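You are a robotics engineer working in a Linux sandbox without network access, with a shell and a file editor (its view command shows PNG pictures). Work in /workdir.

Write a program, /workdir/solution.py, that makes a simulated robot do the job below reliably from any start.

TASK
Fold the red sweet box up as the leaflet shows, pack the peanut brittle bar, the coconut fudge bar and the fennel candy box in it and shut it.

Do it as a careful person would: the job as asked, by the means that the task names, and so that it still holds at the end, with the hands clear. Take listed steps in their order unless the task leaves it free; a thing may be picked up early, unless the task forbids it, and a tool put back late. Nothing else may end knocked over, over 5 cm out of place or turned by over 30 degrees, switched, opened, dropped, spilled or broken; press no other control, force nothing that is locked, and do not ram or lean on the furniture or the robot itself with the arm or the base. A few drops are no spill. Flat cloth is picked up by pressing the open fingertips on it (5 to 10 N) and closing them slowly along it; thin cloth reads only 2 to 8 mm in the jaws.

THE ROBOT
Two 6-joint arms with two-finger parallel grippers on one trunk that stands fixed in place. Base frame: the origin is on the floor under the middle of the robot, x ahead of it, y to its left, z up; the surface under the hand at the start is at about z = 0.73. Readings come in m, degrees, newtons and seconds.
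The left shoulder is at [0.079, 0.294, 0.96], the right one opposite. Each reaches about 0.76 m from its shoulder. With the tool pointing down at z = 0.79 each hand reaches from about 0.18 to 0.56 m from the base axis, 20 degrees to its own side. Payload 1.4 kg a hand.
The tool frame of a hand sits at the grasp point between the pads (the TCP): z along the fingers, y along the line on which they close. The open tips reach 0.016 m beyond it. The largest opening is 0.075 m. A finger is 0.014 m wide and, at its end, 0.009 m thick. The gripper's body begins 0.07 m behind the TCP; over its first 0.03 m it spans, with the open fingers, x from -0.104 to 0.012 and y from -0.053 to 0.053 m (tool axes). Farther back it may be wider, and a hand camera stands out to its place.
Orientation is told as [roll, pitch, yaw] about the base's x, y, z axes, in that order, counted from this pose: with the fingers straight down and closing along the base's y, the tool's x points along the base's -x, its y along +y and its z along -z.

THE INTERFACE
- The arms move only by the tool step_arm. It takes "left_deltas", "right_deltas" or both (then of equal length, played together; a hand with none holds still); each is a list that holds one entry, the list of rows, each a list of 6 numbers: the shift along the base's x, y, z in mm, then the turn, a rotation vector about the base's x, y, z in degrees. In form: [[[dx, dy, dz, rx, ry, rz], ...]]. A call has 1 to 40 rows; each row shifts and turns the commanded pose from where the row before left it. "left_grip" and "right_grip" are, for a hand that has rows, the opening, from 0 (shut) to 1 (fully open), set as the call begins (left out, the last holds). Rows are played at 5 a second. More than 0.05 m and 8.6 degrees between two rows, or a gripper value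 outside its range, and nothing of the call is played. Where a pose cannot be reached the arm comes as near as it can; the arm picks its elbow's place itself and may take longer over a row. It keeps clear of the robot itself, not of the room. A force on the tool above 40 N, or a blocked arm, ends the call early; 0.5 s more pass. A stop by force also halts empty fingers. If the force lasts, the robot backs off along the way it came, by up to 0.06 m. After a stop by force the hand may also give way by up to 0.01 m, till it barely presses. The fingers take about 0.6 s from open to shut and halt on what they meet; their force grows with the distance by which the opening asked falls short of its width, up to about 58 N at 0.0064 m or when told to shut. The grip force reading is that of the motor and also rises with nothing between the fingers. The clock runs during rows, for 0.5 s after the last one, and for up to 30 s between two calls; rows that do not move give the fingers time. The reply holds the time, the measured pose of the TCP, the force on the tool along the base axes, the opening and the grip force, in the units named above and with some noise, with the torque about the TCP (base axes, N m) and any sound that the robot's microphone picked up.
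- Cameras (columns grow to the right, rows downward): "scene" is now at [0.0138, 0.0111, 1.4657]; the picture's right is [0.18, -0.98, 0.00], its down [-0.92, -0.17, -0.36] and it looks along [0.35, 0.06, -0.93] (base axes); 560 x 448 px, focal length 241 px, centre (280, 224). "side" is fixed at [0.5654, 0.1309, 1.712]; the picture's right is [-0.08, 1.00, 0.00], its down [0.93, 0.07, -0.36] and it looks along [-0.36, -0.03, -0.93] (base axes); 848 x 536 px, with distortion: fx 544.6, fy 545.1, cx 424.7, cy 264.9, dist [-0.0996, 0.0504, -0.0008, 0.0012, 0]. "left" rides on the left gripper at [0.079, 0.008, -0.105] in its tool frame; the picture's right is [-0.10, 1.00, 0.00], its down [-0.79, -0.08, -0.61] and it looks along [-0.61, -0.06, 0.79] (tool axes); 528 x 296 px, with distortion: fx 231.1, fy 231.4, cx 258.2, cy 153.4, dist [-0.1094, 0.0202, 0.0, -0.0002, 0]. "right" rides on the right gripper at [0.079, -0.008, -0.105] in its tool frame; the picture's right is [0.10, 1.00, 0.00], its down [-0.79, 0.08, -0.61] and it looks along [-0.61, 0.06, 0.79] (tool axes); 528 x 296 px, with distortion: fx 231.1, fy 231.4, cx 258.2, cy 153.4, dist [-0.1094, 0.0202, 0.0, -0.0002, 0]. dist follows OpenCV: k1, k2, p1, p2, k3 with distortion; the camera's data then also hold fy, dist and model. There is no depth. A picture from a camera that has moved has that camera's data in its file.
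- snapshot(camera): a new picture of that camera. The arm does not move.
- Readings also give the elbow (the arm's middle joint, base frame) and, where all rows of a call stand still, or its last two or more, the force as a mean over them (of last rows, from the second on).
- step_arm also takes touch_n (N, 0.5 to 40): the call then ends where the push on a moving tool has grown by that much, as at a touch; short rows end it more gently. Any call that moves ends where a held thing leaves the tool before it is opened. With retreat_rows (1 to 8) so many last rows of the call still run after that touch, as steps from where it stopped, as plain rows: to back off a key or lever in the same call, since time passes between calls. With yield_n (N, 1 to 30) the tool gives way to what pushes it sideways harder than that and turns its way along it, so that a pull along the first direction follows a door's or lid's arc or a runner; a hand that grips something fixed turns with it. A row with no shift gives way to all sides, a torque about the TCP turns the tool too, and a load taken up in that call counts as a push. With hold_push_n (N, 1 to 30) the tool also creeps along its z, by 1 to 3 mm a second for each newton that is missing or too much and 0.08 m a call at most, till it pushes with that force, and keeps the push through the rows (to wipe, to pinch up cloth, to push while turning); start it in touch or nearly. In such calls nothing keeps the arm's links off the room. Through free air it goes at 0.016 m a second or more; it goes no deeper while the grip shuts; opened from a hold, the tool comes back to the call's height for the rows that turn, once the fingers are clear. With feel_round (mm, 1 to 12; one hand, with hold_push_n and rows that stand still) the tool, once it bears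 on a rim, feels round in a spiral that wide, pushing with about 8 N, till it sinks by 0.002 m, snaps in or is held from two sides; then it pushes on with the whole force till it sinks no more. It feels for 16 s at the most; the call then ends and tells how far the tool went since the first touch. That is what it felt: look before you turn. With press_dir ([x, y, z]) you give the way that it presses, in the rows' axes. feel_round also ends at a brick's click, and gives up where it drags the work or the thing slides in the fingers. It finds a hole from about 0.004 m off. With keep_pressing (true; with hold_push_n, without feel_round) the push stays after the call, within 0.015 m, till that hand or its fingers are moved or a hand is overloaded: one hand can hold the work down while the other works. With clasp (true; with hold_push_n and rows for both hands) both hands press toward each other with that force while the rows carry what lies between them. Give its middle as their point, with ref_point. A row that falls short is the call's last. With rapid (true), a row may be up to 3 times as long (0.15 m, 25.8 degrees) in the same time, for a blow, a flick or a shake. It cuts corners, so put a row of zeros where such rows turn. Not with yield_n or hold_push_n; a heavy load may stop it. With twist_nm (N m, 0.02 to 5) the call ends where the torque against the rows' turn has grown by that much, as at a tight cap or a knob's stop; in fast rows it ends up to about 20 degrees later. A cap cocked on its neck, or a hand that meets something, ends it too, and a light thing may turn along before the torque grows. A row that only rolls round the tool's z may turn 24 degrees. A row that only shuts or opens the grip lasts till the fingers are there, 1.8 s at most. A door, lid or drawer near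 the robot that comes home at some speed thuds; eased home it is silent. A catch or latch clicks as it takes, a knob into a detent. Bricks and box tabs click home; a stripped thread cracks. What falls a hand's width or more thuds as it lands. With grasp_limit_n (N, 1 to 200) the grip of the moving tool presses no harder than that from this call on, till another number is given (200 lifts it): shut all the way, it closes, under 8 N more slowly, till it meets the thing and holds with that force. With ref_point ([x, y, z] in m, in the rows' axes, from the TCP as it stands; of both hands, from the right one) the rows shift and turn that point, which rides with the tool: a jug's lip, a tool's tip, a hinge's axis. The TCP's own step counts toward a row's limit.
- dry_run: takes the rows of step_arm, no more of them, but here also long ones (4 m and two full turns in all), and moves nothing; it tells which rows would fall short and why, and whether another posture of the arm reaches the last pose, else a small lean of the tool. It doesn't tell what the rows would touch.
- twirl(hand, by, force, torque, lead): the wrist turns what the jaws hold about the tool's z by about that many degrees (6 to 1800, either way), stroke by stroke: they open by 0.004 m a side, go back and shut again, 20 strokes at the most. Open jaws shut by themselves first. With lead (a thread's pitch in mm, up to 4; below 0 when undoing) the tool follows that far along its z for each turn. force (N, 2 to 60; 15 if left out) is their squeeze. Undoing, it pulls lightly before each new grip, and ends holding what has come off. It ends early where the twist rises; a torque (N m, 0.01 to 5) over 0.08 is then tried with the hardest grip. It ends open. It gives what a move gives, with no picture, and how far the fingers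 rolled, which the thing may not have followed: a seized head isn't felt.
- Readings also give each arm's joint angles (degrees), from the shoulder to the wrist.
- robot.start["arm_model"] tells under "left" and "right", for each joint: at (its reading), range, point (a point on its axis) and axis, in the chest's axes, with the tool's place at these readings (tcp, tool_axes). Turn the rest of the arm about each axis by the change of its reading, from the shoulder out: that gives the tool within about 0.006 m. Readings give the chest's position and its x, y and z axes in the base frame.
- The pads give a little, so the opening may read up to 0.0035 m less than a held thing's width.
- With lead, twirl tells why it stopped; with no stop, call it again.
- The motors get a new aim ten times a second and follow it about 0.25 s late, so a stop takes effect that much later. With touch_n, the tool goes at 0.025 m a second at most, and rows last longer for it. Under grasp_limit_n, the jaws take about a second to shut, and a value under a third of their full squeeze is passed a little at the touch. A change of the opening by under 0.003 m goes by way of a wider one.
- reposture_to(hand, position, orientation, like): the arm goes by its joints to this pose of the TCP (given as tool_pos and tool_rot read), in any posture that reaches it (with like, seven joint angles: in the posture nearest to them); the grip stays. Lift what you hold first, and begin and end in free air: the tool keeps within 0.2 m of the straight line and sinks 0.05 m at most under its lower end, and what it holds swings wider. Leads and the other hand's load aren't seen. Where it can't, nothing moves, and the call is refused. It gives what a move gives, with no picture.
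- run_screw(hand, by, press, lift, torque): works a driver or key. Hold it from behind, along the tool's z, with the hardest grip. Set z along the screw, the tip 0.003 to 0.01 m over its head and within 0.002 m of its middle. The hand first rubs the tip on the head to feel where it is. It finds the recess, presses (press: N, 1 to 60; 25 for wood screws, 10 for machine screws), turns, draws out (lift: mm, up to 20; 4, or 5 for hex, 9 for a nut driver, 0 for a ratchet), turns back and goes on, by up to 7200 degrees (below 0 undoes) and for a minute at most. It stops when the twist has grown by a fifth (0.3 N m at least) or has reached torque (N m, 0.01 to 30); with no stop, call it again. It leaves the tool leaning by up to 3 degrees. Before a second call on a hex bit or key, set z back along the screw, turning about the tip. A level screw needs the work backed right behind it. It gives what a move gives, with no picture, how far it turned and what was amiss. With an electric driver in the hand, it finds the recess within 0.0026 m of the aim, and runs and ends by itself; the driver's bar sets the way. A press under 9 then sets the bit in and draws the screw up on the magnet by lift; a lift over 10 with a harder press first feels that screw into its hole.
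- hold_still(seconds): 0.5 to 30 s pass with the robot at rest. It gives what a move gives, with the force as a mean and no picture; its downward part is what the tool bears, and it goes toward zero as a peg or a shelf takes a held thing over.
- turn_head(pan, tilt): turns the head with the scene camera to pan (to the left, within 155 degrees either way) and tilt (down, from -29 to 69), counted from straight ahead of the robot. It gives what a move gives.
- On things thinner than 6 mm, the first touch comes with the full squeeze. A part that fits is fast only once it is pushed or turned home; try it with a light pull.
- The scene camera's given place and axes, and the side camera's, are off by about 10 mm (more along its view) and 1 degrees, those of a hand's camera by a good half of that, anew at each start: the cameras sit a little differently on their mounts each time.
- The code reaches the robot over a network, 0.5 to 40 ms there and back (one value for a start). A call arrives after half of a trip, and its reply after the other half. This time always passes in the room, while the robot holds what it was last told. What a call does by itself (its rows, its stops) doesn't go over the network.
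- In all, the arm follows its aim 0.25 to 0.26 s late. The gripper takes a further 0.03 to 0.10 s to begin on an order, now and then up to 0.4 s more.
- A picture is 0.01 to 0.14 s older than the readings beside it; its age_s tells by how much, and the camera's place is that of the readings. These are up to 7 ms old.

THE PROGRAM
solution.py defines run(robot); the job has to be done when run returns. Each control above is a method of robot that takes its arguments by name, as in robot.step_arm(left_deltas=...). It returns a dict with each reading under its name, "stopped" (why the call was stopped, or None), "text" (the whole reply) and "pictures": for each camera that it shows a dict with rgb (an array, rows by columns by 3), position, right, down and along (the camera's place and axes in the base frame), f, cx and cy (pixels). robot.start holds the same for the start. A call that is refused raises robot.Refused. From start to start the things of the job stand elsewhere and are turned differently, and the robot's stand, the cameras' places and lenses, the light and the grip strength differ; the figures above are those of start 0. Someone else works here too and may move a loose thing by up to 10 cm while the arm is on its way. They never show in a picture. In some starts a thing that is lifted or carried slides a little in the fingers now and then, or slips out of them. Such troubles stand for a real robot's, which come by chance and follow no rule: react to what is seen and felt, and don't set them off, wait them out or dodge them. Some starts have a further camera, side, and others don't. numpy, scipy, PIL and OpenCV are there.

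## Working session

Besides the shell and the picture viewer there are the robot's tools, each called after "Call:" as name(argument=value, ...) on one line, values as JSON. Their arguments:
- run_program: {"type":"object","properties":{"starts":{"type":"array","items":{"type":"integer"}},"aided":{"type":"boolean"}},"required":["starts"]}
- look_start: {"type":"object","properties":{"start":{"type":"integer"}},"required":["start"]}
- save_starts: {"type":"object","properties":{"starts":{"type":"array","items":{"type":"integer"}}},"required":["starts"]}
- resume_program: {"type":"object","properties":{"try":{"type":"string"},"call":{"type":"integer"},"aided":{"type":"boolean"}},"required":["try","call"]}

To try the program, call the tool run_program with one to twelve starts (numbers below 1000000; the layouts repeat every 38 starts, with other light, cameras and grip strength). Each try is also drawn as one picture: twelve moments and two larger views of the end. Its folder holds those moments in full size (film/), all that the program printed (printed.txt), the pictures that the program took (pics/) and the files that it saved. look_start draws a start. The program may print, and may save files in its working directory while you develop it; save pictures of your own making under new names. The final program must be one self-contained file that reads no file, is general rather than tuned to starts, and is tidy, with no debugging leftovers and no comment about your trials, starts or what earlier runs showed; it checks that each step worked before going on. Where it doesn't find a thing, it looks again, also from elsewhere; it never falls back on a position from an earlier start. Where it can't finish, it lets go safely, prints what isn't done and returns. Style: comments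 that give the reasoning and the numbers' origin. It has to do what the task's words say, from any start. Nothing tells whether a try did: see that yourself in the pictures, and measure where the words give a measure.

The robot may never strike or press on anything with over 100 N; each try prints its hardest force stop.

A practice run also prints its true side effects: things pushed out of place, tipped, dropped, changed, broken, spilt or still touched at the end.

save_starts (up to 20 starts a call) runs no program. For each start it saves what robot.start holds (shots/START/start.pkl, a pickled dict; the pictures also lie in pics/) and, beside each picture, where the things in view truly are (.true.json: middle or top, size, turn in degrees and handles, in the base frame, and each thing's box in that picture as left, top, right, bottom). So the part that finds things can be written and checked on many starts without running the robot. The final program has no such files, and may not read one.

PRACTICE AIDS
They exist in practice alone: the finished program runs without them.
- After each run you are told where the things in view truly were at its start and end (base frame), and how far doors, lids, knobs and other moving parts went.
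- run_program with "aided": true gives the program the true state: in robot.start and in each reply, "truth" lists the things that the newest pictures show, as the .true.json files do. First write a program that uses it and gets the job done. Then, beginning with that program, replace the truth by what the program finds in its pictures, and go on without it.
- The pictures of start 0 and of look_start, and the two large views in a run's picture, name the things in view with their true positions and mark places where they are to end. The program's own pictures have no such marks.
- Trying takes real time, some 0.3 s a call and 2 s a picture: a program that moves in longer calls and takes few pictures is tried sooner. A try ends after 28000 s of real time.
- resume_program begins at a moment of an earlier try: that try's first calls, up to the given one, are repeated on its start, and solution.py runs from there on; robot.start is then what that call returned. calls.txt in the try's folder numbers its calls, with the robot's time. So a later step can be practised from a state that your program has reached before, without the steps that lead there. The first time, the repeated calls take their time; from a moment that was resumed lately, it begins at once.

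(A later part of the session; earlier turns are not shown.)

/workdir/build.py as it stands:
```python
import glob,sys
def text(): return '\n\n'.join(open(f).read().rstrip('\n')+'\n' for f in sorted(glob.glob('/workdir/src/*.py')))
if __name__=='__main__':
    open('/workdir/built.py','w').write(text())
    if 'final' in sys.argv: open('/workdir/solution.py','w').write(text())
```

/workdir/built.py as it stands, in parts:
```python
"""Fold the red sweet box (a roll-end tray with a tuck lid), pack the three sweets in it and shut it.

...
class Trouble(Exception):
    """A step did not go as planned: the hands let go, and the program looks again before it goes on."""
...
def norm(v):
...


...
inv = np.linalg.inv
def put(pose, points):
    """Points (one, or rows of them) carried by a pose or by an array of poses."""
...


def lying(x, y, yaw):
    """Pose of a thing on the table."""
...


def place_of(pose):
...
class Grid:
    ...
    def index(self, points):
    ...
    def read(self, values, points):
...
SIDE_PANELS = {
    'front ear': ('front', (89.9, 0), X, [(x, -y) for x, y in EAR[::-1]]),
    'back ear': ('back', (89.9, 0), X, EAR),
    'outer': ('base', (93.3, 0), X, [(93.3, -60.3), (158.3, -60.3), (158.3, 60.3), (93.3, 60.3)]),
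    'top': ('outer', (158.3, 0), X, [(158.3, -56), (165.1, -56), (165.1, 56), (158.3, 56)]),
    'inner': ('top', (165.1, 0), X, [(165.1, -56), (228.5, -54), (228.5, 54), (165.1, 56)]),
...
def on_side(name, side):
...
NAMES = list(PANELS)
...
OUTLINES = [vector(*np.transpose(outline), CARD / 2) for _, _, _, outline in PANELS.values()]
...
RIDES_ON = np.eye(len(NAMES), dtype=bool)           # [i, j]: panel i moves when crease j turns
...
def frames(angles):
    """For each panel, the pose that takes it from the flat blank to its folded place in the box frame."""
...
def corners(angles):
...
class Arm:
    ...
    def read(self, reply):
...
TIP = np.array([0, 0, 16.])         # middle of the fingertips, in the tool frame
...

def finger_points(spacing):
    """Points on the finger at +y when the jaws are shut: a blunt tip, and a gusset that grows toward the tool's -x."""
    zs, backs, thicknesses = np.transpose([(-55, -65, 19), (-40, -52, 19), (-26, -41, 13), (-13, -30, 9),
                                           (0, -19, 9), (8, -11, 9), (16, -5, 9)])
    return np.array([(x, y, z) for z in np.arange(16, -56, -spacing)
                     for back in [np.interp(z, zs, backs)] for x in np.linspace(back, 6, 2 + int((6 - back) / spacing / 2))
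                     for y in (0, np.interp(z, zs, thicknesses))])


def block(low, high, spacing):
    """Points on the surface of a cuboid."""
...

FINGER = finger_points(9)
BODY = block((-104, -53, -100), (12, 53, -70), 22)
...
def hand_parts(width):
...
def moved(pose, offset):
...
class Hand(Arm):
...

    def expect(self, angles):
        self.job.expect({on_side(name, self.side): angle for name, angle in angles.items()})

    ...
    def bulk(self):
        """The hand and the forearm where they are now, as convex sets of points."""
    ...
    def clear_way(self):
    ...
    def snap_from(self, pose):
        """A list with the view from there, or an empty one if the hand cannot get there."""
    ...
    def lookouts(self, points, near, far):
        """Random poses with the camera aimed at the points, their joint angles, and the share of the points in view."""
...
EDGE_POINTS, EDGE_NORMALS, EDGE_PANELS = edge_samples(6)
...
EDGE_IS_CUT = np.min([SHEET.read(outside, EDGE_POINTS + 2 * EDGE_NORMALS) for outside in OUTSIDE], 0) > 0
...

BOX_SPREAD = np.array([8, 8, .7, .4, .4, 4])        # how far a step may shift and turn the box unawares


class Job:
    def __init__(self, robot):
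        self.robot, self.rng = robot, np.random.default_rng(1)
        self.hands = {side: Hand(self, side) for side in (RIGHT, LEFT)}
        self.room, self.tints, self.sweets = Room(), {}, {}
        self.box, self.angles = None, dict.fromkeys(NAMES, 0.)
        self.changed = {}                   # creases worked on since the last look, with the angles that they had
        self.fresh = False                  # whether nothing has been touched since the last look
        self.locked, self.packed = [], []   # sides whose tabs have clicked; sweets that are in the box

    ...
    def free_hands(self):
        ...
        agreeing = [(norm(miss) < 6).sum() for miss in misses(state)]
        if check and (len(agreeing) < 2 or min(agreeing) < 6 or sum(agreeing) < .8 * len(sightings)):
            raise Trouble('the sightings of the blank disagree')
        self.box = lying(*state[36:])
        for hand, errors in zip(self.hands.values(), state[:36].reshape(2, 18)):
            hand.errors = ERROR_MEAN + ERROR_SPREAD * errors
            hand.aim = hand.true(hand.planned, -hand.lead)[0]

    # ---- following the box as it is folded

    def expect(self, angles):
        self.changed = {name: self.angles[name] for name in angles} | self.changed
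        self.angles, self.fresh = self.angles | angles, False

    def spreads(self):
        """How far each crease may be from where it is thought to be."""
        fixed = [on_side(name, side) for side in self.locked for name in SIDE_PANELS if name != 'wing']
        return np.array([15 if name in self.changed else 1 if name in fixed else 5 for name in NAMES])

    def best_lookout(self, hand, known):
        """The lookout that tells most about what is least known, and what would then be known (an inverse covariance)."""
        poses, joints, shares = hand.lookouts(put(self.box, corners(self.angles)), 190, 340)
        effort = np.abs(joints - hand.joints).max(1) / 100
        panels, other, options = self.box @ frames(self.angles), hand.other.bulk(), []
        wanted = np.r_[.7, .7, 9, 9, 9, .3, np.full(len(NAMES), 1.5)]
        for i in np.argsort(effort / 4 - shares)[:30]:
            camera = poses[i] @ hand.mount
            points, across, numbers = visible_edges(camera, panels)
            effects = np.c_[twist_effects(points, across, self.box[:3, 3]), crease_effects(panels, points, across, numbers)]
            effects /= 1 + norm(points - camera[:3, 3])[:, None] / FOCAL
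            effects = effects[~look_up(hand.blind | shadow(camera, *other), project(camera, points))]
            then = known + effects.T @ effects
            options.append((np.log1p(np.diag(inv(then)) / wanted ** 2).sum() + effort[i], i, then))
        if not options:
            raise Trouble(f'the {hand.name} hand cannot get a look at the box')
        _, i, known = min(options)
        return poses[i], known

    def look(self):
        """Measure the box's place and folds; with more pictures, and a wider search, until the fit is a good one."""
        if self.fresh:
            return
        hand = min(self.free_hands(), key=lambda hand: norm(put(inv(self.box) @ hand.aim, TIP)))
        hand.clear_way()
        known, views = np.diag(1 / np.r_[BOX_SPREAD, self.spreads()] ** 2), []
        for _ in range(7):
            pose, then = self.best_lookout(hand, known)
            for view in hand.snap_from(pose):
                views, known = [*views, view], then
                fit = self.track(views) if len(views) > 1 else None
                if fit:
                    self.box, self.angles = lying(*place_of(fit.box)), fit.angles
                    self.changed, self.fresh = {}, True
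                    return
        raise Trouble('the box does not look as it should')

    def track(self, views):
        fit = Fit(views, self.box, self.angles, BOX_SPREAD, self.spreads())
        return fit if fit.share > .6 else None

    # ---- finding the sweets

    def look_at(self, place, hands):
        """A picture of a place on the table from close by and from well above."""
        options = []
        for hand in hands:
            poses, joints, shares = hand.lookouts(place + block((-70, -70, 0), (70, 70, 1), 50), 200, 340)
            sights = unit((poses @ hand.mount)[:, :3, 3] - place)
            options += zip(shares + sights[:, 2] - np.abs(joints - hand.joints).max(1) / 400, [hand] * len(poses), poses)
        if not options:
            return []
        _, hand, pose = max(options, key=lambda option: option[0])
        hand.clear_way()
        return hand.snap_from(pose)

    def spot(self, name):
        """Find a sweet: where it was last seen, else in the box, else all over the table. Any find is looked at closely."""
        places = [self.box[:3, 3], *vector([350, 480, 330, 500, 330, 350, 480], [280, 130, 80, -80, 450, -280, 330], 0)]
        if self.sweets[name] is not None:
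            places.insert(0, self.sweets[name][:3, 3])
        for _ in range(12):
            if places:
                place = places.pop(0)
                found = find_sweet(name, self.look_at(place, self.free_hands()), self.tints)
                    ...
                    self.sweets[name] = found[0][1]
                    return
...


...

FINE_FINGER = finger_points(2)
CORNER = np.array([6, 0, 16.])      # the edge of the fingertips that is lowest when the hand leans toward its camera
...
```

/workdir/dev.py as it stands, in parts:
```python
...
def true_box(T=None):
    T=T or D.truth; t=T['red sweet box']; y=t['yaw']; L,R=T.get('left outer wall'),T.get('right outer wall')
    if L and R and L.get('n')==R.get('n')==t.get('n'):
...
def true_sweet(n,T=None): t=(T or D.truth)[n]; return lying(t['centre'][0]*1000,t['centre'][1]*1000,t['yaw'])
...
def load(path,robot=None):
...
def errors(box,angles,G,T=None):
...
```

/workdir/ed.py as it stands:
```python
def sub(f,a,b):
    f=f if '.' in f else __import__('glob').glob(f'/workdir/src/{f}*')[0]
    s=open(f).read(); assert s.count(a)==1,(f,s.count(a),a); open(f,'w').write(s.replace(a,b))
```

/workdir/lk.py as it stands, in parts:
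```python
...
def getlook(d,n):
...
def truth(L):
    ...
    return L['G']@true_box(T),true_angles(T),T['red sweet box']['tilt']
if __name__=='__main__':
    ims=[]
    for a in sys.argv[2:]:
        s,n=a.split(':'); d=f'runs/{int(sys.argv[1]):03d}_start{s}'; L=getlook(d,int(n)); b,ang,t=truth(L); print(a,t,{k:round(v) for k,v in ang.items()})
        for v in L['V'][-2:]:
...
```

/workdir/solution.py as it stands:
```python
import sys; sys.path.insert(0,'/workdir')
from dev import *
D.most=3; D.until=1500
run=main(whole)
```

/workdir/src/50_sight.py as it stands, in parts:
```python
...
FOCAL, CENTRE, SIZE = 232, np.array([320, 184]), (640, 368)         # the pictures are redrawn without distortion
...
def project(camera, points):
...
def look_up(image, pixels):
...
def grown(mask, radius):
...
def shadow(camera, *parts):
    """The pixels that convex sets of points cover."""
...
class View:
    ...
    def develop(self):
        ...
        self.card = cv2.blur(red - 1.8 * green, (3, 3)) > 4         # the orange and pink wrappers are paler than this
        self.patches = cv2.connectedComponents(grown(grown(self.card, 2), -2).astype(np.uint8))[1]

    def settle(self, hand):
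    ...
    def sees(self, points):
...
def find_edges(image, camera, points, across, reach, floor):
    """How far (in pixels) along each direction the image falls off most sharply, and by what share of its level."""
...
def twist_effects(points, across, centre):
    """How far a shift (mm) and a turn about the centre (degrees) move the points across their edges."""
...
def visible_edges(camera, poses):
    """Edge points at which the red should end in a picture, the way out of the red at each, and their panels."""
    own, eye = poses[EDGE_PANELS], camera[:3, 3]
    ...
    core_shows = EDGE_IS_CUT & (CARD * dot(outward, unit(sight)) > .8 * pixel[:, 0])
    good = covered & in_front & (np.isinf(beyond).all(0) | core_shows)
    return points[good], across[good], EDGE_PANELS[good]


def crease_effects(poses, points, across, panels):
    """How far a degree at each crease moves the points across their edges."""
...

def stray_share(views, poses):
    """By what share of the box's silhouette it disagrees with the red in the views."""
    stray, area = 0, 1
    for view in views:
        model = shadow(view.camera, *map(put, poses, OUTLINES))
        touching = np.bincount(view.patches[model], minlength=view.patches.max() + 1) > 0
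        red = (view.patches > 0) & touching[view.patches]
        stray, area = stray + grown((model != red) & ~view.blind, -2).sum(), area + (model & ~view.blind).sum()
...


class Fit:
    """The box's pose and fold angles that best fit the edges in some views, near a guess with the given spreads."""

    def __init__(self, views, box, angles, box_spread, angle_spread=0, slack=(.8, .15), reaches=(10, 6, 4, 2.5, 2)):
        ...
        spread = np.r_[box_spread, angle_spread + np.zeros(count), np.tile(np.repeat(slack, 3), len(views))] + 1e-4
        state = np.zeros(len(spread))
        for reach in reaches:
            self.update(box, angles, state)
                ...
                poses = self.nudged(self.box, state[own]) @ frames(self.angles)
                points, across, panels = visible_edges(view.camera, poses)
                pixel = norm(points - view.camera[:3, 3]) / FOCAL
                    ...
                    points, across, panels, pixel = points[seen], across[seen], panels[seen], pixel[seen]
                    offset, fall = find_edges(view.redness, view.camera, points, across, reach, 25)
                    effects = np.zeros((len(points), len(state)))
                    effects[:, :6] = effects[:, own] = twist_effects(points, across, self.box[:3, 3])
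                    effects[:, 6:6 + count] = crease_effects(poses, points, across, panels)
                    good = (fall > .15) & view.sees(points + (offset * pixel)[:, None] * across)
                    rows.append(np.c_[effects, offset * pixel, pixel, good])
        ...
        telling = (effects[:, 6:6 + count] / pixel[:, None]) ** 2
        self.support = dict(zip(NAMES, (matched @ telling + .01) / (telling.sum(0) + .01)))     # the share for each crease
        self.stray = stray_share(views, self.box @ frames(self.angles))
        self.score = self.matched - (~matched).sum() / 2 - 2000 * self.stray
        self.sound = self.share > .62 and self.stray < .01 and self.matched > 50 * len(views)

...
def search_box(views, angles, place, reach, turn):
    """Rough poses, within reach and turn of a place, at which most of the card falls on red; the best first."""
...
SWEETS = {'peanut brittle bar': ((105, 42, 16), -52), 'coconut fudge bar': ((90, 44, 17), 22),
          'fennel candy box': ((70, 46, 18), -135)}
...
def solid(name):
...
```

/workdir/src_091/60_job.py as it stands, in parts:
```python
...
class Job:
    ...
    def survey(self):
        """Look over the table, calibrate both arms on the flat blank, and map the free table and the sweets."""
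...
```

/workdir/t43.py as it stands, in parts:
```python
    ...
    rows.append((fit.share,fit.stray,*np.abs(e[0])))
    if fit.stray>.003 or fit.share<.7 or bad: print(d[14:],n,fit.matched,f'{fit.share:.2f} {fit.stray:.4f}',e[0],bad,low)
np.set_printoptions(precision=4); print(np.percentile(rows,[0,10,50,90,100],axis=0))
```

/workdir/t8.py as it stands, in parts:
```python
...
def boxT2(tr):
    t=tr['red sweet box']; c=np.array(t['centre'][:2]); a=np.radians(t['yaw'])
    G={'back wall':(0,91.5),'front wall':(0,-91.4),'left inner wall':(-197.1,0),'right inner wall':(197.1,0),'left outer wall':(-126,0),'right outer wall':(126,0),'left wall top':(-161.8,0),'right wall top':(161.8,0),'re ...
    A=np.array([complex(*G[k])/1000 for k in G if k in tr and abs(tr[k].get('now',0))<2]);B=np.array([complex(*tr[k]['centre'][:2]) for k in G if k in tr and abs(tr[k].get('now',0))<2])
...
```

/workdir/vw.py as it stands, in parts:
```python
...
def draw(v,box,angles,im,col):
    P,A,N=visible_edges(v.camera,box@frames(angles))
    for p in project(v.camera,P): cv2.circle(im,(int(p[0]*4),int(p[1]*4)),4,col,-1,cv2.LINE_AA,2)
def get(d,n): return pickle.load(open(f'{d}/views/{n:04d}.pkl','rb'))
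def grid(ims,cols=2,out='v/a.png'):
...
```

View /workdir/v/a.png

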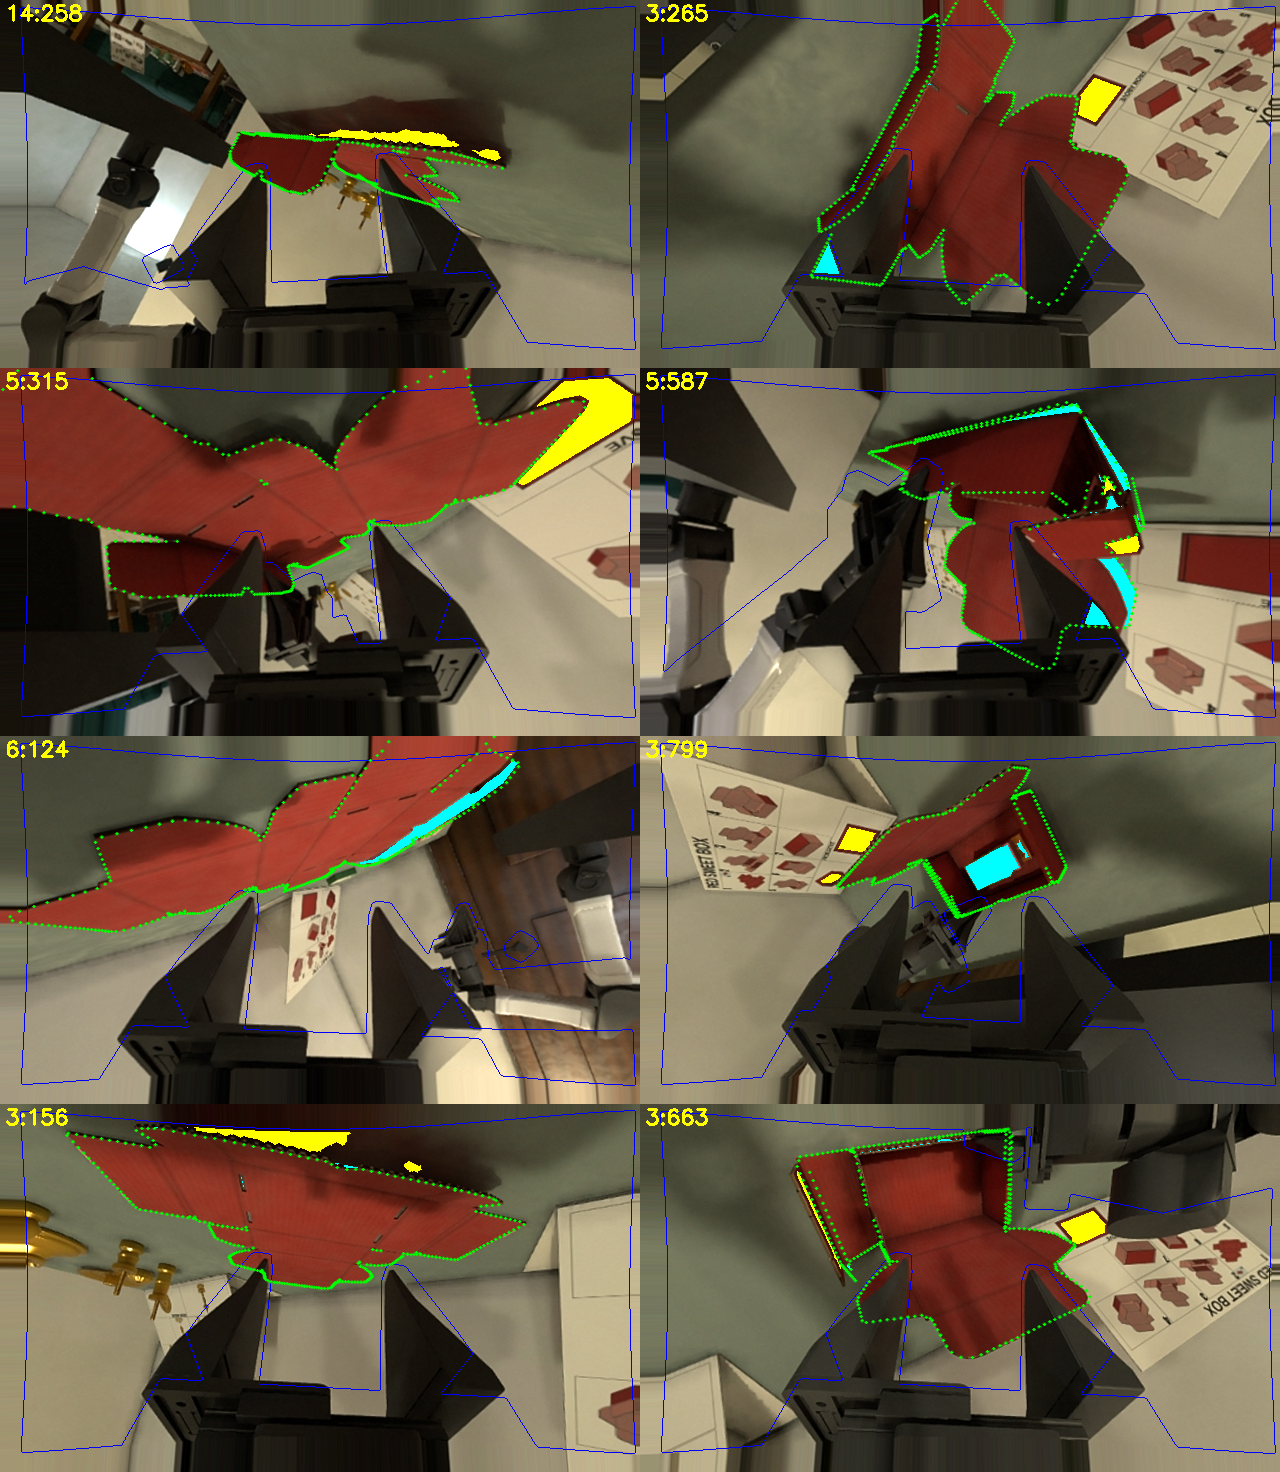

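```bash
cd /workdir; cat > e.py <<'E'
from ed import sub
s=open('src/50_sight.py').read(); a=s.index('def stray_share'); b=s.index('class Fit:')
s=s[:a]+'''def stray_share(views, poses):
    """The share of the box's silhouette in which the views show no red."""
    models = [shadow(view.camera, *map(put, poses, OUTLINES)) & ~view.blind for view in views]
    return sum(grown(model & ~view.card, -2).sum() for model, view in zip(models, views)) / (np.sum(models) + 1)


'''+s[b:]
open('src/50_sight.py','w').write(s)
sub('50',"""        self.patches = cv2.connectedComponents(grown(grown(self.card, 2), -2).astype(np.uint8))[1]
""","")
sub('40',"np.arange(16, -56, -spacing)","np.arange(16, -length, -spacing)")
sub('40',"def finger_points(spacing):","def finger_points(spacing, length):")
sub('40',"FINGER = finger_points(9)","FINGER = finger_points(9, 70)")
sub('80',"finger_points(2)","finger_points(2, 56)")
s=open('src/60_job.py').read(); a=s.index('    # ---- following the box as it is folded'); b=s.index('    # ---- finding the sweets')
s=s[:a]+'''    # ---- following the box as it is folded

    def expect(self, *outcomes):
        """The angles that the coming step should leave; after them, those that it leaves when it goes wrong."""
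        self.outcomes += [{name: self.angles[name] for name in outcomes[0]}, *outcomes[1:]]
        self.angles, self.fresh = self.angles | outcomes[0], False

    def in_doubt(self):
        return [name for name in NAMES if any(name in outcome for outcome in self.outcomes)]

    def spreads(self):
        """How far each crease may be from where it is thought to be."""
        spreads = dict.fromkeys(NAMES, 5) | {'base': 3 if self.angles['base'] > 3 else .3} | dict.fromkeys(self.in_doubt(), 15)
        spreads |= {on_side(name, side): .5 for side in self.locked for name in SIDE_PANELS if name != 'wing'}
        return np.array(list(spreads.values()))

    def best_lookout(self, hand, known):
        """The lookout that tells most about what is least known, and what would then be known (an inverse covariance)."""
        poses, joints, shares = hand.lookouts(put(self.box, corners(self.angles)), 190, 340)
        effort = np.abs(joints - hand.joints).max(1) / 100
        panels, other, options = self.box @ frames(self.angles), hand.other.bulk(), []
        for i in np.argsort(effort / 4 - shares)[:30]:
            camera = poses[i] @ hand.mount
            points, across, numbers = visible_edges(camera, panels)
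            effects = np.c_[twist_effects(points, across, self.box[:3, 3]), crease_effects(panels, points, across, numbers)]
            effects /= 1 + norm(points - camera[:3, 3])[:, None] / FOCAL
            effects = effects[~look_up(hand.blind | shadow(camera, *other), project(camera, points))]
            then = known + effects.T @ effects
            options.append((np.log1p(np.diag(inv(then)) / WANTED ** 2).sum() + effort[i], i, then))
        if not options:
            raise Trouble(f'the {hand.name} hand cannot get a look at the box')
        _, i, known = min(options)
        return poses[i], known

    def look(self):
        """Measure the box's place and folds, from as many sides as it takes to be sure of them."""
        if self.fresh:
            return
        hand = min(self.free_hands(), key=lambda hand: norm(put(inv(self.box) @ hand.aim, TIP)))
        hand.clear_way()
        known, views, misfits = np.diag(1 / np.r_[BOX_SPREAD, self.spreads()] ** 2), [], 0
        for _ in range(10):
            if misfits % 2:                                 # an overview helps to find the box again
                views = views[-2:] + self.look_at(self.box[:3, 3] + self.rng.normal(0, 15 * misfits, 3) * (1, 1, 0), [hand], 180)
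            else:
                pose, known = self.best_lookout(hand, known)
                views = views[-3:] + hand.snap_from(pose)
            if len(views) > bool(self.outcomes):
                fit = self.track(views)
                if fit.sound:
                    self.adopt(fit)
                    doubted = [6 + NAMES.index(name) for name in self.in_doubt() if 'top' not in name and 'inner' not in name]
                    if len(views) > 2 or (fit.doubt < 2 * WANTED)[[0, 1, 5, *doubted]].all():
                        self.outcomes, self.fresh = [], True
                        return
                misfits += not fit.sound or misfits % 2
        raise Trouble('the box does not look as it should')

    def adopt(self, fit):
        box = lying(*place_of(fit.box))
        self.move_box(box)
        self.angles = fit.angles | {'base': max(fit.angles['base'], 0)}

    def move_box(self, box):
        for name in self.packed:
            self.sweets[name] = box @ inv(self.box) @ self.sweets[name]
        self.box = box

    def track(self, views):
        """The best fit among the expected state, the likely mishaps, other places, and other angles of single creases."""
        for view in views:
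            view.blind |= grown(shadow(view.camera, *[put(pose, solid(name)) for name, pose in self.sweets.items()]), 3)
        guesses = [self.angles] + [self.angles | outcome for outcome in self.outcomes]
        if 5 < self.angles['back'] < 95 and len(self.free_hands()) == 2 and not self.locked:
            guesses += [self.angles | {'base': angle, 'back': angle} for angle in [min(self.angles['back'], 75)]]
        if self.angles['base'] > 3:
            guesses.append(self.angles | {'base': 0})

        def improve(best, starts):
            for box, angles in starts:
                spreads = self.spreads() + 5 * (np.array(NAMES) == 'base') * (angles['base'] > 3)
                fit = Fit(views, box, angles, BOX_SPREAD, spreads)
                if best is None or fit.score > best.score + 4:
                    best = fit
            return best

        best = improve(None, [(self.box, guess) for guess in guesses])
        if not best.sound or best.share < .75:
            best = improve(best, [(box, guess) for guess in guesses
                                  for box in search_box(views, guess, place_of(self.box), 150, 40)[:2]])
        for name, spread in zip(NAMES, self.spreads()):
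            if spread > 1 and name != 'base' and 'top' not in name and best.support[name] < .6:
                angles = np.arange(-20, 125, 18) if spread > 5 or not best.sound else best.angles[name] + np.array([-15, 15])
                best = improve(best, [(lying(*place_of(best.box)), best.angles | {name: angle}) for angle in angles])
        return best

'''+s[b:]
open('src/60_job.py','w').write(s)
sub('60',"""        self.changed = {}                   # creases worked on since the last look, with the angles that they had
""","""        self.outcomes = []                  # other angles that the steps since the last look may have left
""")
sub('60',"""# how far a step may shift and turn the box unawares
""","""# how far a step may shift and turn the box unawares
WANTED = np.r_[.7, .7, 9, 9, 9, .3, np.full(len(NAMES), 1.5)]       # how well a look should tell its place and folds
""")
sub('60','''    def look_at(self, place, hands):
        """A picture of a place on the table from close by and from well above."""
        options = []
        for hand in hands:
            poses, joints, shares = hand.lookouts(place + block((-70, -70, 0), (70, 70, 1), 50), 200, 340)
''','''    def look_at(self, place, hands, size=70):
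        """A picture of a place on the table, and of what lies within the size of it, from well above."""
        options = []
        for hand in hands:
            poses, joints, shares = hand.lookouts(place + block((-size, -size, 0), (size, size, 1), 50), 130 + size, 270 + size)
''')
sub('40','''    def expect(self, angles):
        self.job.expect({on_side(name, self.side): angle for name, angle in angles.items()})''','''    def expect(self, *outcomes):
        self.job.expect(*[{on_side(name, self.side): angle for name, angle in outcome.items()} for outcome in outcomes])''')
E
python3 e.py; python3 build.py; cat > t45.py <<'E'
"""tracker on saved looks: t45.py run [mode]  mode: plain | box | crease"""
from lk import *
import built
track=[c.cell_contents for c in Job.track.__closure__ if getattr(c.cell_contents,'__name__','')=='track'][0]
run=int(sys.argv[1]); mode=sys.argv[2]; part=int(sys.argv[3]); rng=np.random.default_rng(0); N=bad=uns=0; t0=time.process_time()
for i,f in enumerate(sorted(glob.glob(f'runs/{run:03d}_*/looks/*.pkl'))):
    d=f.split('/looks')[0]; n=int(f[-8:-4]); tag=f'{d[14:]}:{n}'
    if (tag not in sys.argv[4:]) if sys.argv[4:] else i%2!=part: continue
    L=getlook(d,n); b,ang,t=truth(L)
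    job=Job.__new__(Job); job.box=L['box']; job.angles=dict(L['angles']); job.locked=L['locked']; job.packed=list(L['packed'])
    job.sweets={k:moved(L['G']@true_sweet(k,L['truth']),Z*(L['truth'][k]['centre'][2]*1000-730-SWEETS[k][0][2]/2)) for k in SWEETS if k in L['truth']}
    job.outcomes=L.get('outcomes') if 'outcomes' in L else [L['changed']] if L['changed'] else []
    if 'changed' in L:
        if job.angles['left inner']>90 and 'left inner' in L['changed']: job.outcomes.append({'left outer':52,'left top':45,'left inner':68})
        if job.angles['front']==87: job.outcomes.append({'front ear':0,'left front ear':0}); job.angles|={'front ear':-21,'left front ear':-21}
    job.free_hands=lambda:[s for s,h in L['hold'].items() if not h[0]]
    if mode=='box': job.box=job.box@lying(*rng.uniform(-1,1,3)*(70,70,25))
    if mode=='crease':
        c=[k for k in job.in_doubt() if 'top' not in k]
        if not c: continue
        k=rng.choice(c); job.angles[k]=np.clip(job.angles[k]+rng.choice([-1,1])*rng.uniform(25,50),-20,120); tag+=f' {k}={job.angles[k]:.0f}'
    t1=time.process_time(); fit=track(job,L['V']); e=errors(fit.box,fit.angles,L['G'],{k:t for k,t in L['truth'].items() if t['n']>=L['views'][0]-1 or k=='red sweet box'})
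    big={k:(round(v),round(fit.doubt[6+NAMES.index(k)]),round(float(fit.support[k]),1)) for k,v in e[1].items() if abs(v)>6}; w=bool(big) or norm(e[0][:2])>4 or abs(e[0][2])>1.5; N+=1; bad+=w and fit.sound; uns+=not fit.sound
    if w or not fit.sound or sys.argv[4:]: print(tag,'' if fit.sound else 'UNSOUND',fit.matched,f'{fit.share:.2f} {fit.stray:.4f}',e[0],big,f'cpu{time.process_time()-t1:.1f}')
print(N,'looks',bad,'wrong',uns,'unsound cpu',round(time.process_time()-t0))
E
export OMP_NUM_THREADS=1 OPENBLAS_NUM_THREADS=1; (python3 t45.py 91 plain 0 > a.txt & python3 t45.py 91 plain 1 > b.txt; wait; cat a.txt b.txt)
```

```text
14:184 UNSOUND 350 0.89 0.0104 [-1.2 -1.7  0.5] {} cpu0.8
14:221 UNSOUND 347 0.92 0.0210 [-1.1 -0.1  0.3] {} cpu4.0
3:357  426 0.85 0.0011 [ 1.1 -0.8 -0. ] {'front ear': (15, 5, 0.0)} cpu0.5
3:491  366 0.89 0.0035 [ 0.4  1.1 -0.3] {'left inner': (10, 6, 1.0)} cpu1.1
3:537  373 0.77 0.0059 [-0.1 -0.8 -0.4] {'back': (-8, 1, 0.5), 'lid': (11, 1, 0.6), 'left top': (-7, 7, 0.7), 'left wing': (33, 4, 0.0)} cpu16.0
3:576  305 0.83 0.0027 [ 0.8  0.6 -0.3] {'left inner': (7, 10, 1.0)} cpu1.3
3:602  394 0.85 0.0010 [ 0.4  0.2 -0. ] {'left inner': (7, 1, 1.0)} cpu0.8
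3:648  393 0.87 0.0028 [-0.3  0.1  0.3] {'left inner': (7, 1, 1.0)} cpu0.4
3:692  358 0.83 0.0000 [-0.3  1.6  0.1] {'left inner': (7, 1, 1.0)} cpu2.9
3:727  400 0.71 0.0016 [ 1.2 -0.6 -0.2] {'left inner': (8, 0, 0.9)} cpu0.6
3:765  384 0.76 0.0022 [ 1.4 -0.6  0.1] {'left inner': (8, 0, 1.0)} cpu0.2
3:799  367 0.84 0.0011 [-0.3  1.4  0.3] {'left inner': (8, 1, 1.0)} cpu0.2
3:841  280 0.81 0.0047 [ 1.  -0.6  0.3] {'inner': (7, 1, 1.0)} cpu0.2
5:315  320 0.79 0.0001 [-0.3 -0.7  0. ] {'front ear': (-22, 5, 1.0)} cpu1.3
5:398  418 0.91 0.0060 [ 1.   0.9 -0.1] {'left inner': (-15, 5, 0.0)} cpu1.3
5:515  367 0.85 0.0087 [0.4 0.1 0.3] {'front ear': (-12, 4, 0.1)} cpu0.9
5:561 UNSOUND 372 0.92 0.0135 [ 1.8 -0.9 -0.3] {'front ear': (-106, 5, 1.0)} cpu3.9
5:602  380 0.86 0.0038 [ 1.1 -3.  -0.4] {'front ear': (-15, 5, 0.1), 'left front ear': (17, 5, 0.0)} cpu1.0
5:662  354 0.86 0.0039 [ 0.9 -0.4 -0. ] {'left front ear': (-8, 5, 0.3)} cpu1.8
6:267 UNSOUND 444 0.89 0.0179 [ 1.5  0.8 -0.4] {} cpu1.9
6:324 UNSOUND 149 0.40 0.0376 [  5.4 105.2  -0.2] {'back': (-82, 2, 0.1), 'lid': (-22, 3, 0.3), 'front ear': (112, 5, 0.0), 'left outer': (9, 2, 0.2), 'left wing': (-21, 5, 0.0), 'base': (-81, 0, 0.1)} cpu9.0
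55 looks 16 wrong 5 unsound cpu 67
14:202 UNSOUND 330 0.92 0.0249 [-0.3 -0.9 -0.1] {} cpu1.4
3:203 UNSOUND 395 0.90 0.0134 [-1.5 -0.8  0.4] {} cpu0.7
3:375  400 0.92 0.0089 [-0.2  0.1 -0.5] {'left front ear': (-85, 1, 1.0)} cpu2.4
3:463  371 0.90 0.0003 [1.2 1.1 0. ] {'front ear': (-15, 5, 0.3)} cpu0.7
3:588  447 0.87 0.0006 [0.7 1.  0.1] {'left top': (6, 1, 1.0)} cpu0.2
3:620  395 0.89 0.0012 [-0.2  0.4  0. ] {'left inner': (7, 1, 1.0)} cpu0.4
3:663  344 0.85 0.0010 [-0.3  0.5  0.2] {'left inner': (7, 1, 1.0)} cpu0.6
3:704  429 0.82 0.0024 [ 2.4 -0.8  0.4] {'left inner': (7, 0, 1.0)} cpu0.1
3:750  383 0.82 0.0010 [2.6 0.3 0.1] {'left inner': (8, 0, 1.0)} cpu0.2
3:787  455 0.82 0.0006 [0.8 1.6 0. ] {'inner': (7, 1, 0.8), 'left inner': (8, 0, 1.0)} cpu0.2
3:824  332 0.75 0.0016 [-1.   1.8 -0.4] {'left inner': (8, 1, 1.0)} cpu0.3
3:867  313 0.82 0.0082 [0.2 1.3 0.4] {'inner': (7, 1, 1.0)} cpu0.3
5:472  375 0.91 0.0024 [-0.8 -1.4  0.3] {'front ear': (18, 4, 0.1)} cpu0.9
5:507 UNSOUND 348 0.92 0.0101 [ 0.4 -1.3  0.3] {} cpu2.7
5:587 UNSOUND 168 0.41 0.0102 [ 6.7  7.6 -2.2] {'front': (-11, 1, 0.4), 'flap': (50, 3, 0.0), 'outer': (-9, 2, 0.9), 'left front ear': (-6, 2, 0.3), 'left outer': (40, 2, 0.1), 'left top': (10, 15, 0.5), 'left inner': (73, 15, 0.7), 'left wing': (70, 5, 0.0)} cpu13.5
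5:647  274 0.92 0.0011 [ 0.6 -1.  -0.1] {'front ear': (-13, 5, 0.0)} cpu0.8
5:688 UNSOUND 299 0.86 0.0121 [-0.  0.  0.] {'front ear': (-89, 2, 1.0)} cpu6.3
6:337 UNSOUND 389 0.82 0.0119 [1.4 0.2 0.2] {} cpu1.1
55 looks 12 wrong 6 unsound cpu 54
```

```bash
cd /workdir; cat > t44.py <<'E'
from lk import *
ims=[]
for a in sys.argv[2:]:
    s,n=a.split(':'); L=getlook(f'runs/{int(sys.argv[1]):03d}_start{s}',int(n)); b,ang,t=truth(L); A={**L['angles'],**ang}; fit=Fit(L['V'],b,A,BOX_SPREAD,np.full(len(NAMES),.5)); poses=fit.box@frames(fit.angles)
    for v in L['V'][-2:]:
        c=project(v.camera,put(fit.box,30*Z)); k=2.2; M=np.array([[k,0,320-k*c[0]],[0,k,184-k*c[1]]]); im=cv2.warpAffine(np.clip(v.rgb*1.8,0,255).astype(np.uint8),M,(640,368),flags=cv2.INTER_CUBIC)
        P,Ac,N=visible_edges(v.camera,poses); off,fall=find_edges(v.redness,v.camera,P,Ac,2,25)
        for p,o,f,s in zip(project(v.camera,P)*k+M[:,2],off,fall,v.sees(P)):
            if s: cv2.circle(im,(int(p[0]*4),int(p[1]*4)),5,(0,255,0) if f>.15 and abs(o)<1.5 else (0,255,255),-1,cv2.LINE_AA,2)
        cv2.putText(im,a,(5,20),0,.7,(255,255,0),2); ims.append(im)
grid(ims)
E
python3 t44.py 91 3:357 5:602 3:375 3:537
```

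```text
(no output)
```

View /workdir/v/a.png

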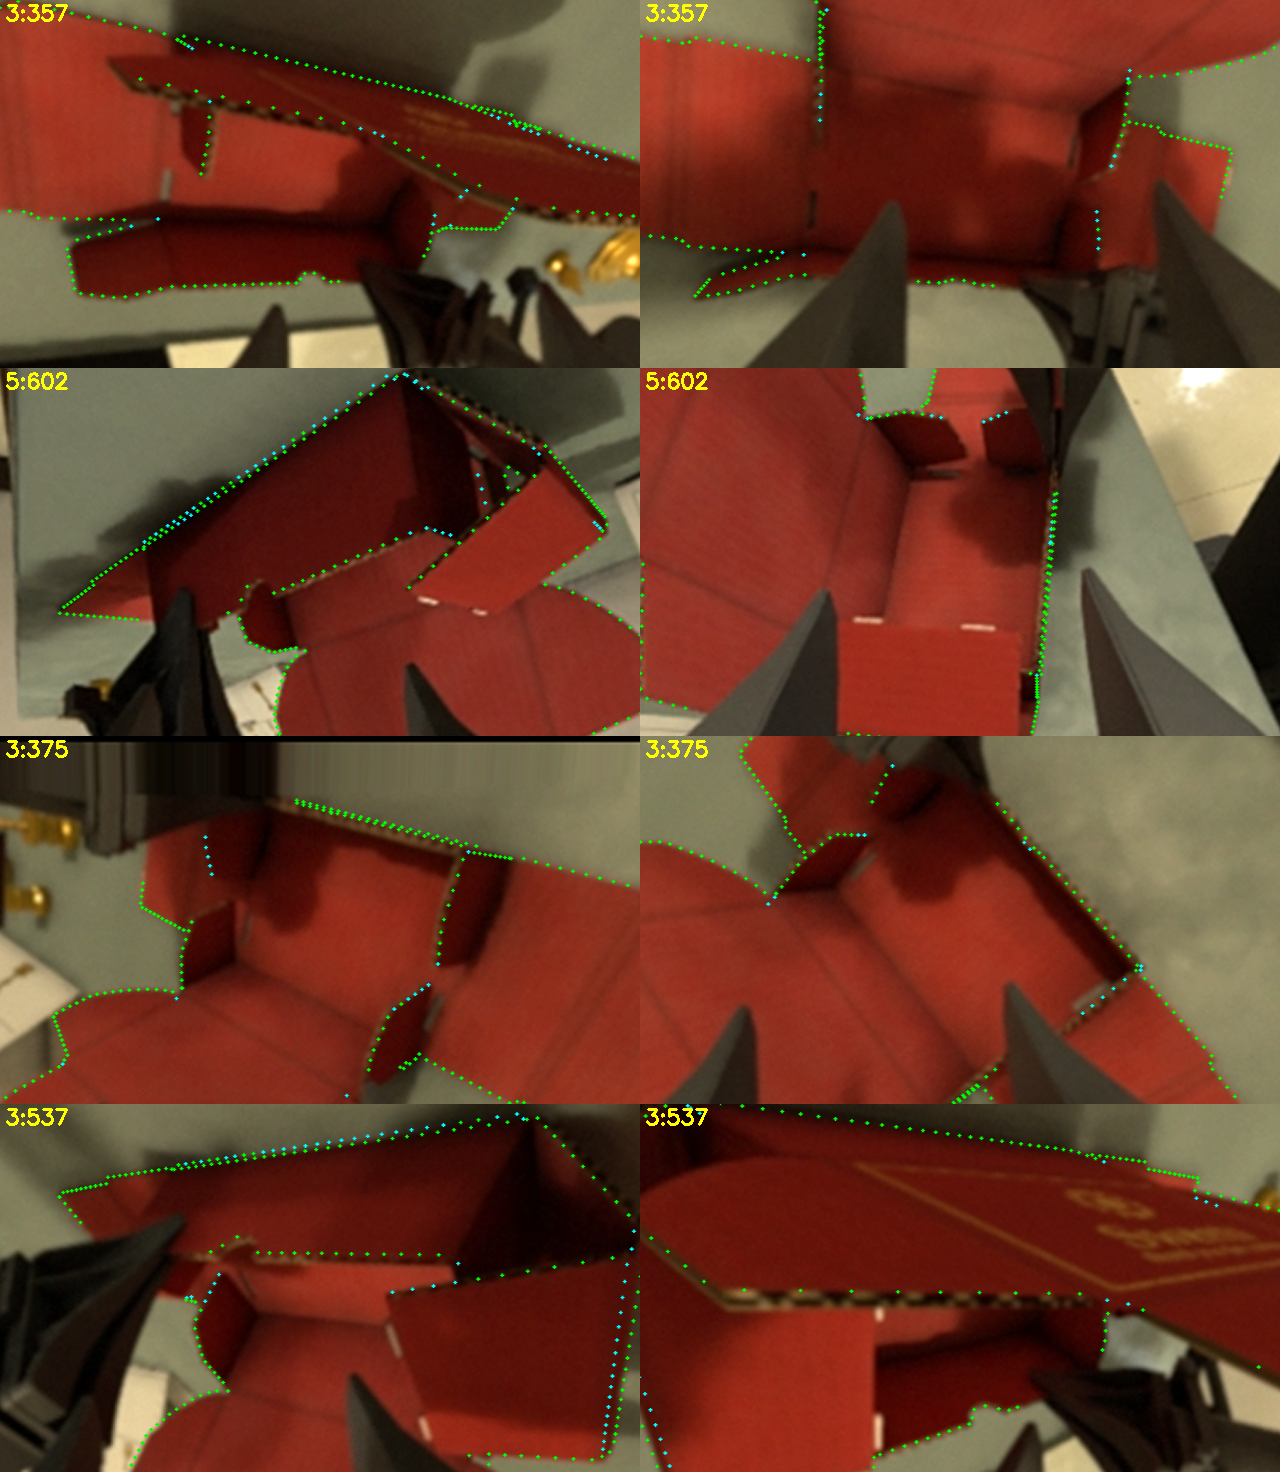

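```bash
cd /workdir; cat > e.py <<'E'
from ed import sub
sub('50','''    """Edge points at which the red should end in a picture, the way out of the red at each, and their panels."""''',
'''    """Points of the edges that a picture should show, the way out across each, their panels, and whether card lies behind."""''')
sub('50','''    good = covered & in_front & (np.isinf(beyond).all(0) | core_shows)
    return points[good], across[good], EDGE_PANELS[good]
''','''    backed_by_card = np.isfinite(beyond).any(0)
    good = covered & in_front & (~backed_by_card | core_shows | (EDGE_IS_CUT & (beyond.min(0) > 1 + 12 / distance)))
    return points[good], across[good], EDGE_PANELS[good], backed_by_card[good]
''')
sub('50',"points, across, panels = visible_edges(view.camera, poses)","points, across, panels, on_red = visible_edges(view.camera, poses)")
sub('50',"""                    offset, fall = find_edges(view.redness, view.camera, points, across, reach, 25)
""","""                    offset, fall = find_edges(view.redness, view.camera, points, across, reach, 25)
                    inward, rise = find_edges(view.redness, view.camera, points, -across, reach, 25)
                    rising = on_red[seen] & (fall < .2) & (rise > fall)      # a shaded panel before a lit one
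                    offset, fall = np.where(rising, -inward, offset), np.where(rising, rise, fall)
""")
sub('50',"""        self.support = dict(zip(NAMES, (matched @ telling + .01) / (telling.sum(0) + .01)))     # the share for each crease
""","""        self.support = dict(zip(NAMES, matched @ telling / (telling.sum(0) + .05)))     # the same share for each crease
""")
sub('50',"self.score = self.matched - (~matched).sum() / 2 - 2000 * self.stray","self.score = self.matched - (~matched).sum() / 3 - 1500 * self.stray")
sub('50',"self.sound = self.share > .62 and self.stray < .01 and","self.sound = self.share > .62 and self.stray < .015 and")
sub('60',"points, across, numbers = visible_edges(camera, panels)","points, across, numbers, on_red = visible_edges(camera, panels)")
sub('60',"effects /= 1 + norm(points - camera[:3, 3])[:, None] / FOCAL","effects /= (1 + on_red + norm(points - camera[:3, 3]) / FOCAL)[:, None]")
s=open('src/60_job.py').read(); a=s.index('        def improve(best, starts):'); b=s.index('    # ---- finding the sweets')
s=s[:a]+'''        spreads = self.spreads()

        def fit(box, angles):
            return Fit(views, box, angles, BOX_SPREAD, spreads + 5 * RIDES_ON[0] * (angles['base'] > 3))

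        def merit(fit):
            return fit.score - 2 * sum(np.log1p(((fit.angles[name] - self.angles[name]) / spread) ** 2)
                                       for name, spread in zip(NAMES, spreads) if spread > 1)

        fits = [fit(self.box, guess) for guess in guesses]
        if not any(fit.sound and fit.share > .72 for fit in fits):
            fits += [fit(box, guess) for guess in guesses for box in search_box(views, guess, place_of(self.box), 150, 40)[:2]]
        best = max(fits, key=merit)
        for number, name in enumerate(NAMES):
            if spreads[number] > 1 and name != 'base' and 'top' not in name and best.support[name] < .65:
                # The panels that ride on this crease may have been bent to make up for it, so they start afresh.
                start = best.angles | {other: best.guess[other] for other in np.array(NAMES)[RIDES_ON[:, number]]}
                step = 6 if name in ('back', 'lid') else 15
                angles = start[name] + step * np.arange(-3, 4) if spreads[number] < 15 else np.arange(-20, 125, step)
                if spreads[number] > 5 or best.doubt[6 + number] < 4 or name in ('back', 'lid'):
                    fits = [fit(lying(*place_of(best.box)), start | {name: angle}) for angle in angles]
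                    best = max([best] + [fit for fit in fits if fit.support[name] > .6 and fit.matched > best.matched + 4],
                               key=merit)
        # What the pictures do not bear out stays as it was thought to be.
        best.angles |= {name: best.guess[name] for name in NAMES if best.support[name] < .4}
        return best

'''+s[b:]
open('src/60_job.py','w').write(s)
sub('50',"        state = np.zeros(len(spread))\n","        state, self.guess = np.zeros(len(spread)), angles\n")
sub('vw.py',"P,A,N=visible_edges","P,A,N,_=visible_edges")
sub('t44.py',"P,Ac,N=visible_edges","P,Ac,N,_=visible_edges")
sub('t45.py',"    L=getlook(d,n); b,ang,t=truth(L)\n","""    L=getlook(d,n); b,ang,t=truth(L)
    if 'changed' in L:
        H=pickle.load(open(glob.glob(d+'/st/*survey.pkl')[0],'rb'))['hands']
        for v in L['V']: v.blind=v.blind|grown(shadow(H[v.side]['mount'],*hand_parts(v.width)[:3]),3)
        for k in ('','left '):
            if L['locked'].count(-1 if k else 1): L['angles']|={k+'top':81,k+'inner':99}
""")
E
python3 e.py; python3 build.py; export OMP_NUM_THREADS=1 OPENBLAS_NUM_THREADS=1; (python3 t45.py 91 plain 0 > a.txt & python3 t45.py 91 plain 1 > b.txt; wait; cat a.txt b.txt)
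```

```text
3:445  428 0.80 0.0007 [ 0.8 -0.1 -0. ] {'back ear': (-6, 2, 0.6)} cpu3.5
3:491  389 0.82 0.0036 [ 0.8  1.2 -0.3] {'left inner': (10, 6, 1.0)} cpu2.5
3:537  383 0.64 0.0076 [ 0.7 -1.  -0.3] {'back': (-8, 1, 0.7), 'lid': (12, 1, 0.8), 'left inner': (-81, 4, 0.9)} cpu12.0
3:576  312 0.77 0.0027 [ 0.6  0.5 -0.3] {'left inner': (7, 10, 1.0)} cpu5.6
5:315  322 0.79 0.0001 [-0.4 -0.7  0. ] {'front ear': (-22, 5, 0.0)} cpu3.4
5:515  403 0.85 0.0003 [0.3 0.1 0.4] {'front ear': (-6, 3, 0.7)} cpu1.2
5:561  416 0.90 0.0095 [ 1.5 -0.9 -0.4] {'front ear': (-6, 2, 0.7)} cpu2.5
5:662  401 0.85 0.0007 [ 0.7 -0.4  0. ] {'left front ear': (7, 4, 0.1)} cpu4.7
6:324 UNSOUND 107 0.26 0.1896 [-11.6 105.8  -0.4] {'back': (-8, 2, 0.1), 'left front ear': (-25, 5, 0.0), 'left inner': (-8, 5, 0.2), 'base': (-81, 0, 0.0)} cpu4.9
55 looks 8 wrong 1 unsound cpu 94
5:587 UNSOUND 197 0.44 0.0274 [ 7.8  4.9 -1.5] {'front': (-7, 1, 0.5), 'outer': (-8, 2, 0.9), 'left outer': (38, 2, 0.2), 'left top': (10, 14, 0.1), 'left inner': (74, 15, 0.0)} cpu12.0
55 looks 0 wrong 1 unsound cpu 85
```

```bash
cd /workdir; cat > e.py <<'E'
from ed import sub
sub('60',"""            fits += [fit(box, guess) for guess in guesses for box in search_box(views, guess, place_of(self.box), 150, 40)[:2]]
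""","""            for guess in guesses:
                fits += [fit(box, guess) for box in search_box(views, guess, place_of(self.box), 150, 40)[:2]]
                fits += [fit(self.box, guess | {'back': guess['back'] + more}) for more in (-14, -7, 7, 14) if guess['back'] > 8]
""")
E
python3 e.py; python3 build.py; export OMP_NUM_THREADS=1 OPENBLAS_NUM_THREADS=1; python3 t45.py 91 plain 0 3:537; (python3 t45.py 91 box 0 > a.txt & (python3 t45.py 91 crease 1; python3 t45.py 91 crease 0) > b.txt; wait; cat a.txt b.txt)
```

```text
3:537  420 0.87 0.0038 [ 0.8 -1.   0. ] {} cpu6.4
1 looks 0 wrong 0 unsound cpu 6
3:445  428 0.80 0.0007 [ 0.8 -0.1 -0. ] {'back ear': (-6, 2, 0.6)} cpu4.4
3:491  381 0.84 0.0036 [ 0.6  1.7 -0.4] {'left inner': (10, 6, 1.0)} cpu6.9
3:576 UNSOUND 107 0.23 0.0330 [11.3 28.3 20.4] {} cpu17.2
3:602 UNSOUND 37 0.06 0.0315 [-78.3  94.6 -33.7] {} cpu9.5
3:692  350 0.82 0.0000 [-0.2  1.7  0.1] {'front ear': (-6, 1, 0.4)} cpu8.6
5:315  320 0.79 0.0000 [ 0.  -0.7  0. ] {'front ear': (-22, 5, 0.0)} cpu5.8
5:360 UNSOUND 259 0.57 0.0058 [-0.8 -0.1  0.1] {'back': (-6, 1, 0.6), 'left outer': (9, 2, 0.3), 'base': (-7, 0, 0.5)} cpu15.9
5:398 UNSOUND 48 0.13 0.0231 [-65.7  12.4 -33.1] {'back': (-10, 9, 0.0), 'left back ear': (8, 5, 0.0), 'base': (75, 1, 0.0)} cpu20.8
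5:489 UNSOUND 367 0.82 0.0337 [-0.9 -1.   0.1] {'left back ear': (-95, 10, 0.0)} cpu9.0
5:515 UNSOUND 138 0.27 0.0185 [14.7 30.5 14.8] {'left back ear': (-13, 1, 0.9)} cpu17.9
5:662  401 0.84 0.0006 [ 0.9 -0.3  0. ] {'left front ear': (8, 3, 0.0)} cpu9.1
6:324 UNSOUND 104 0.25 0.1907 [ -9.8 105.8  -0.4] {'back': (-8, 3, 0.1), 'left front ear': (-25, 4, 0.0), 'left inner': (-8, 5, 0.2), 'base': (-81, 0, 0.0)} cpu8.5
55 looks 5 wrong 7 unsound cpu 260
5:507 left front ear=51  357 0.87 0.0018 [ 0.4 -1.3  0.3] {'left front ear': (-36, 4, 0.1)} cpu2.0
5:587 left inner=69 UNSOUND 224 0.47 0.0370 [ 8.3  0.3 -0.1] {'outer': (-7, 2, 0.9), 'left front ear': (26, 1, 0.8), 'left outer': (34, 2, 0.2), 'left top': (9, 11, 0.4), 'left inner': (34, 10, 0.4)} cpu14.5
26 looks 1 wrong 1 unsound cpu 76
3:491 left inner=-15  353 0.80 0.0145 [ 0.8  1.2 -0.3] {'left inner': (-21, 12, 0.7)} cpu3.2
3:576 left inner=58  305 0.77 0.0027 [ 0.6  0.3 -0.3] {'left inner': (7, 10, 1.0)} cpu14.1
5:489 left back ear=51  405 0.85 0.0021 [-1.2 -1.1  0.1] {'left back ear': (-26, 1, 0.5)} cpu6.0
5:561 left inner=46  395 0.85 0.0094 [ 1.9 -0.8 -0.4] {'left inner': (17, 8, 1.0)} cpu7.2
5:662 left back ear=41  401 0.85 0.0007 [ 0.7 -0.4  0. ] {'left front ear': (7, 4, 0.1)} cpu6.8
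26 looks 5 wrong 0 unsound cpu 139
```

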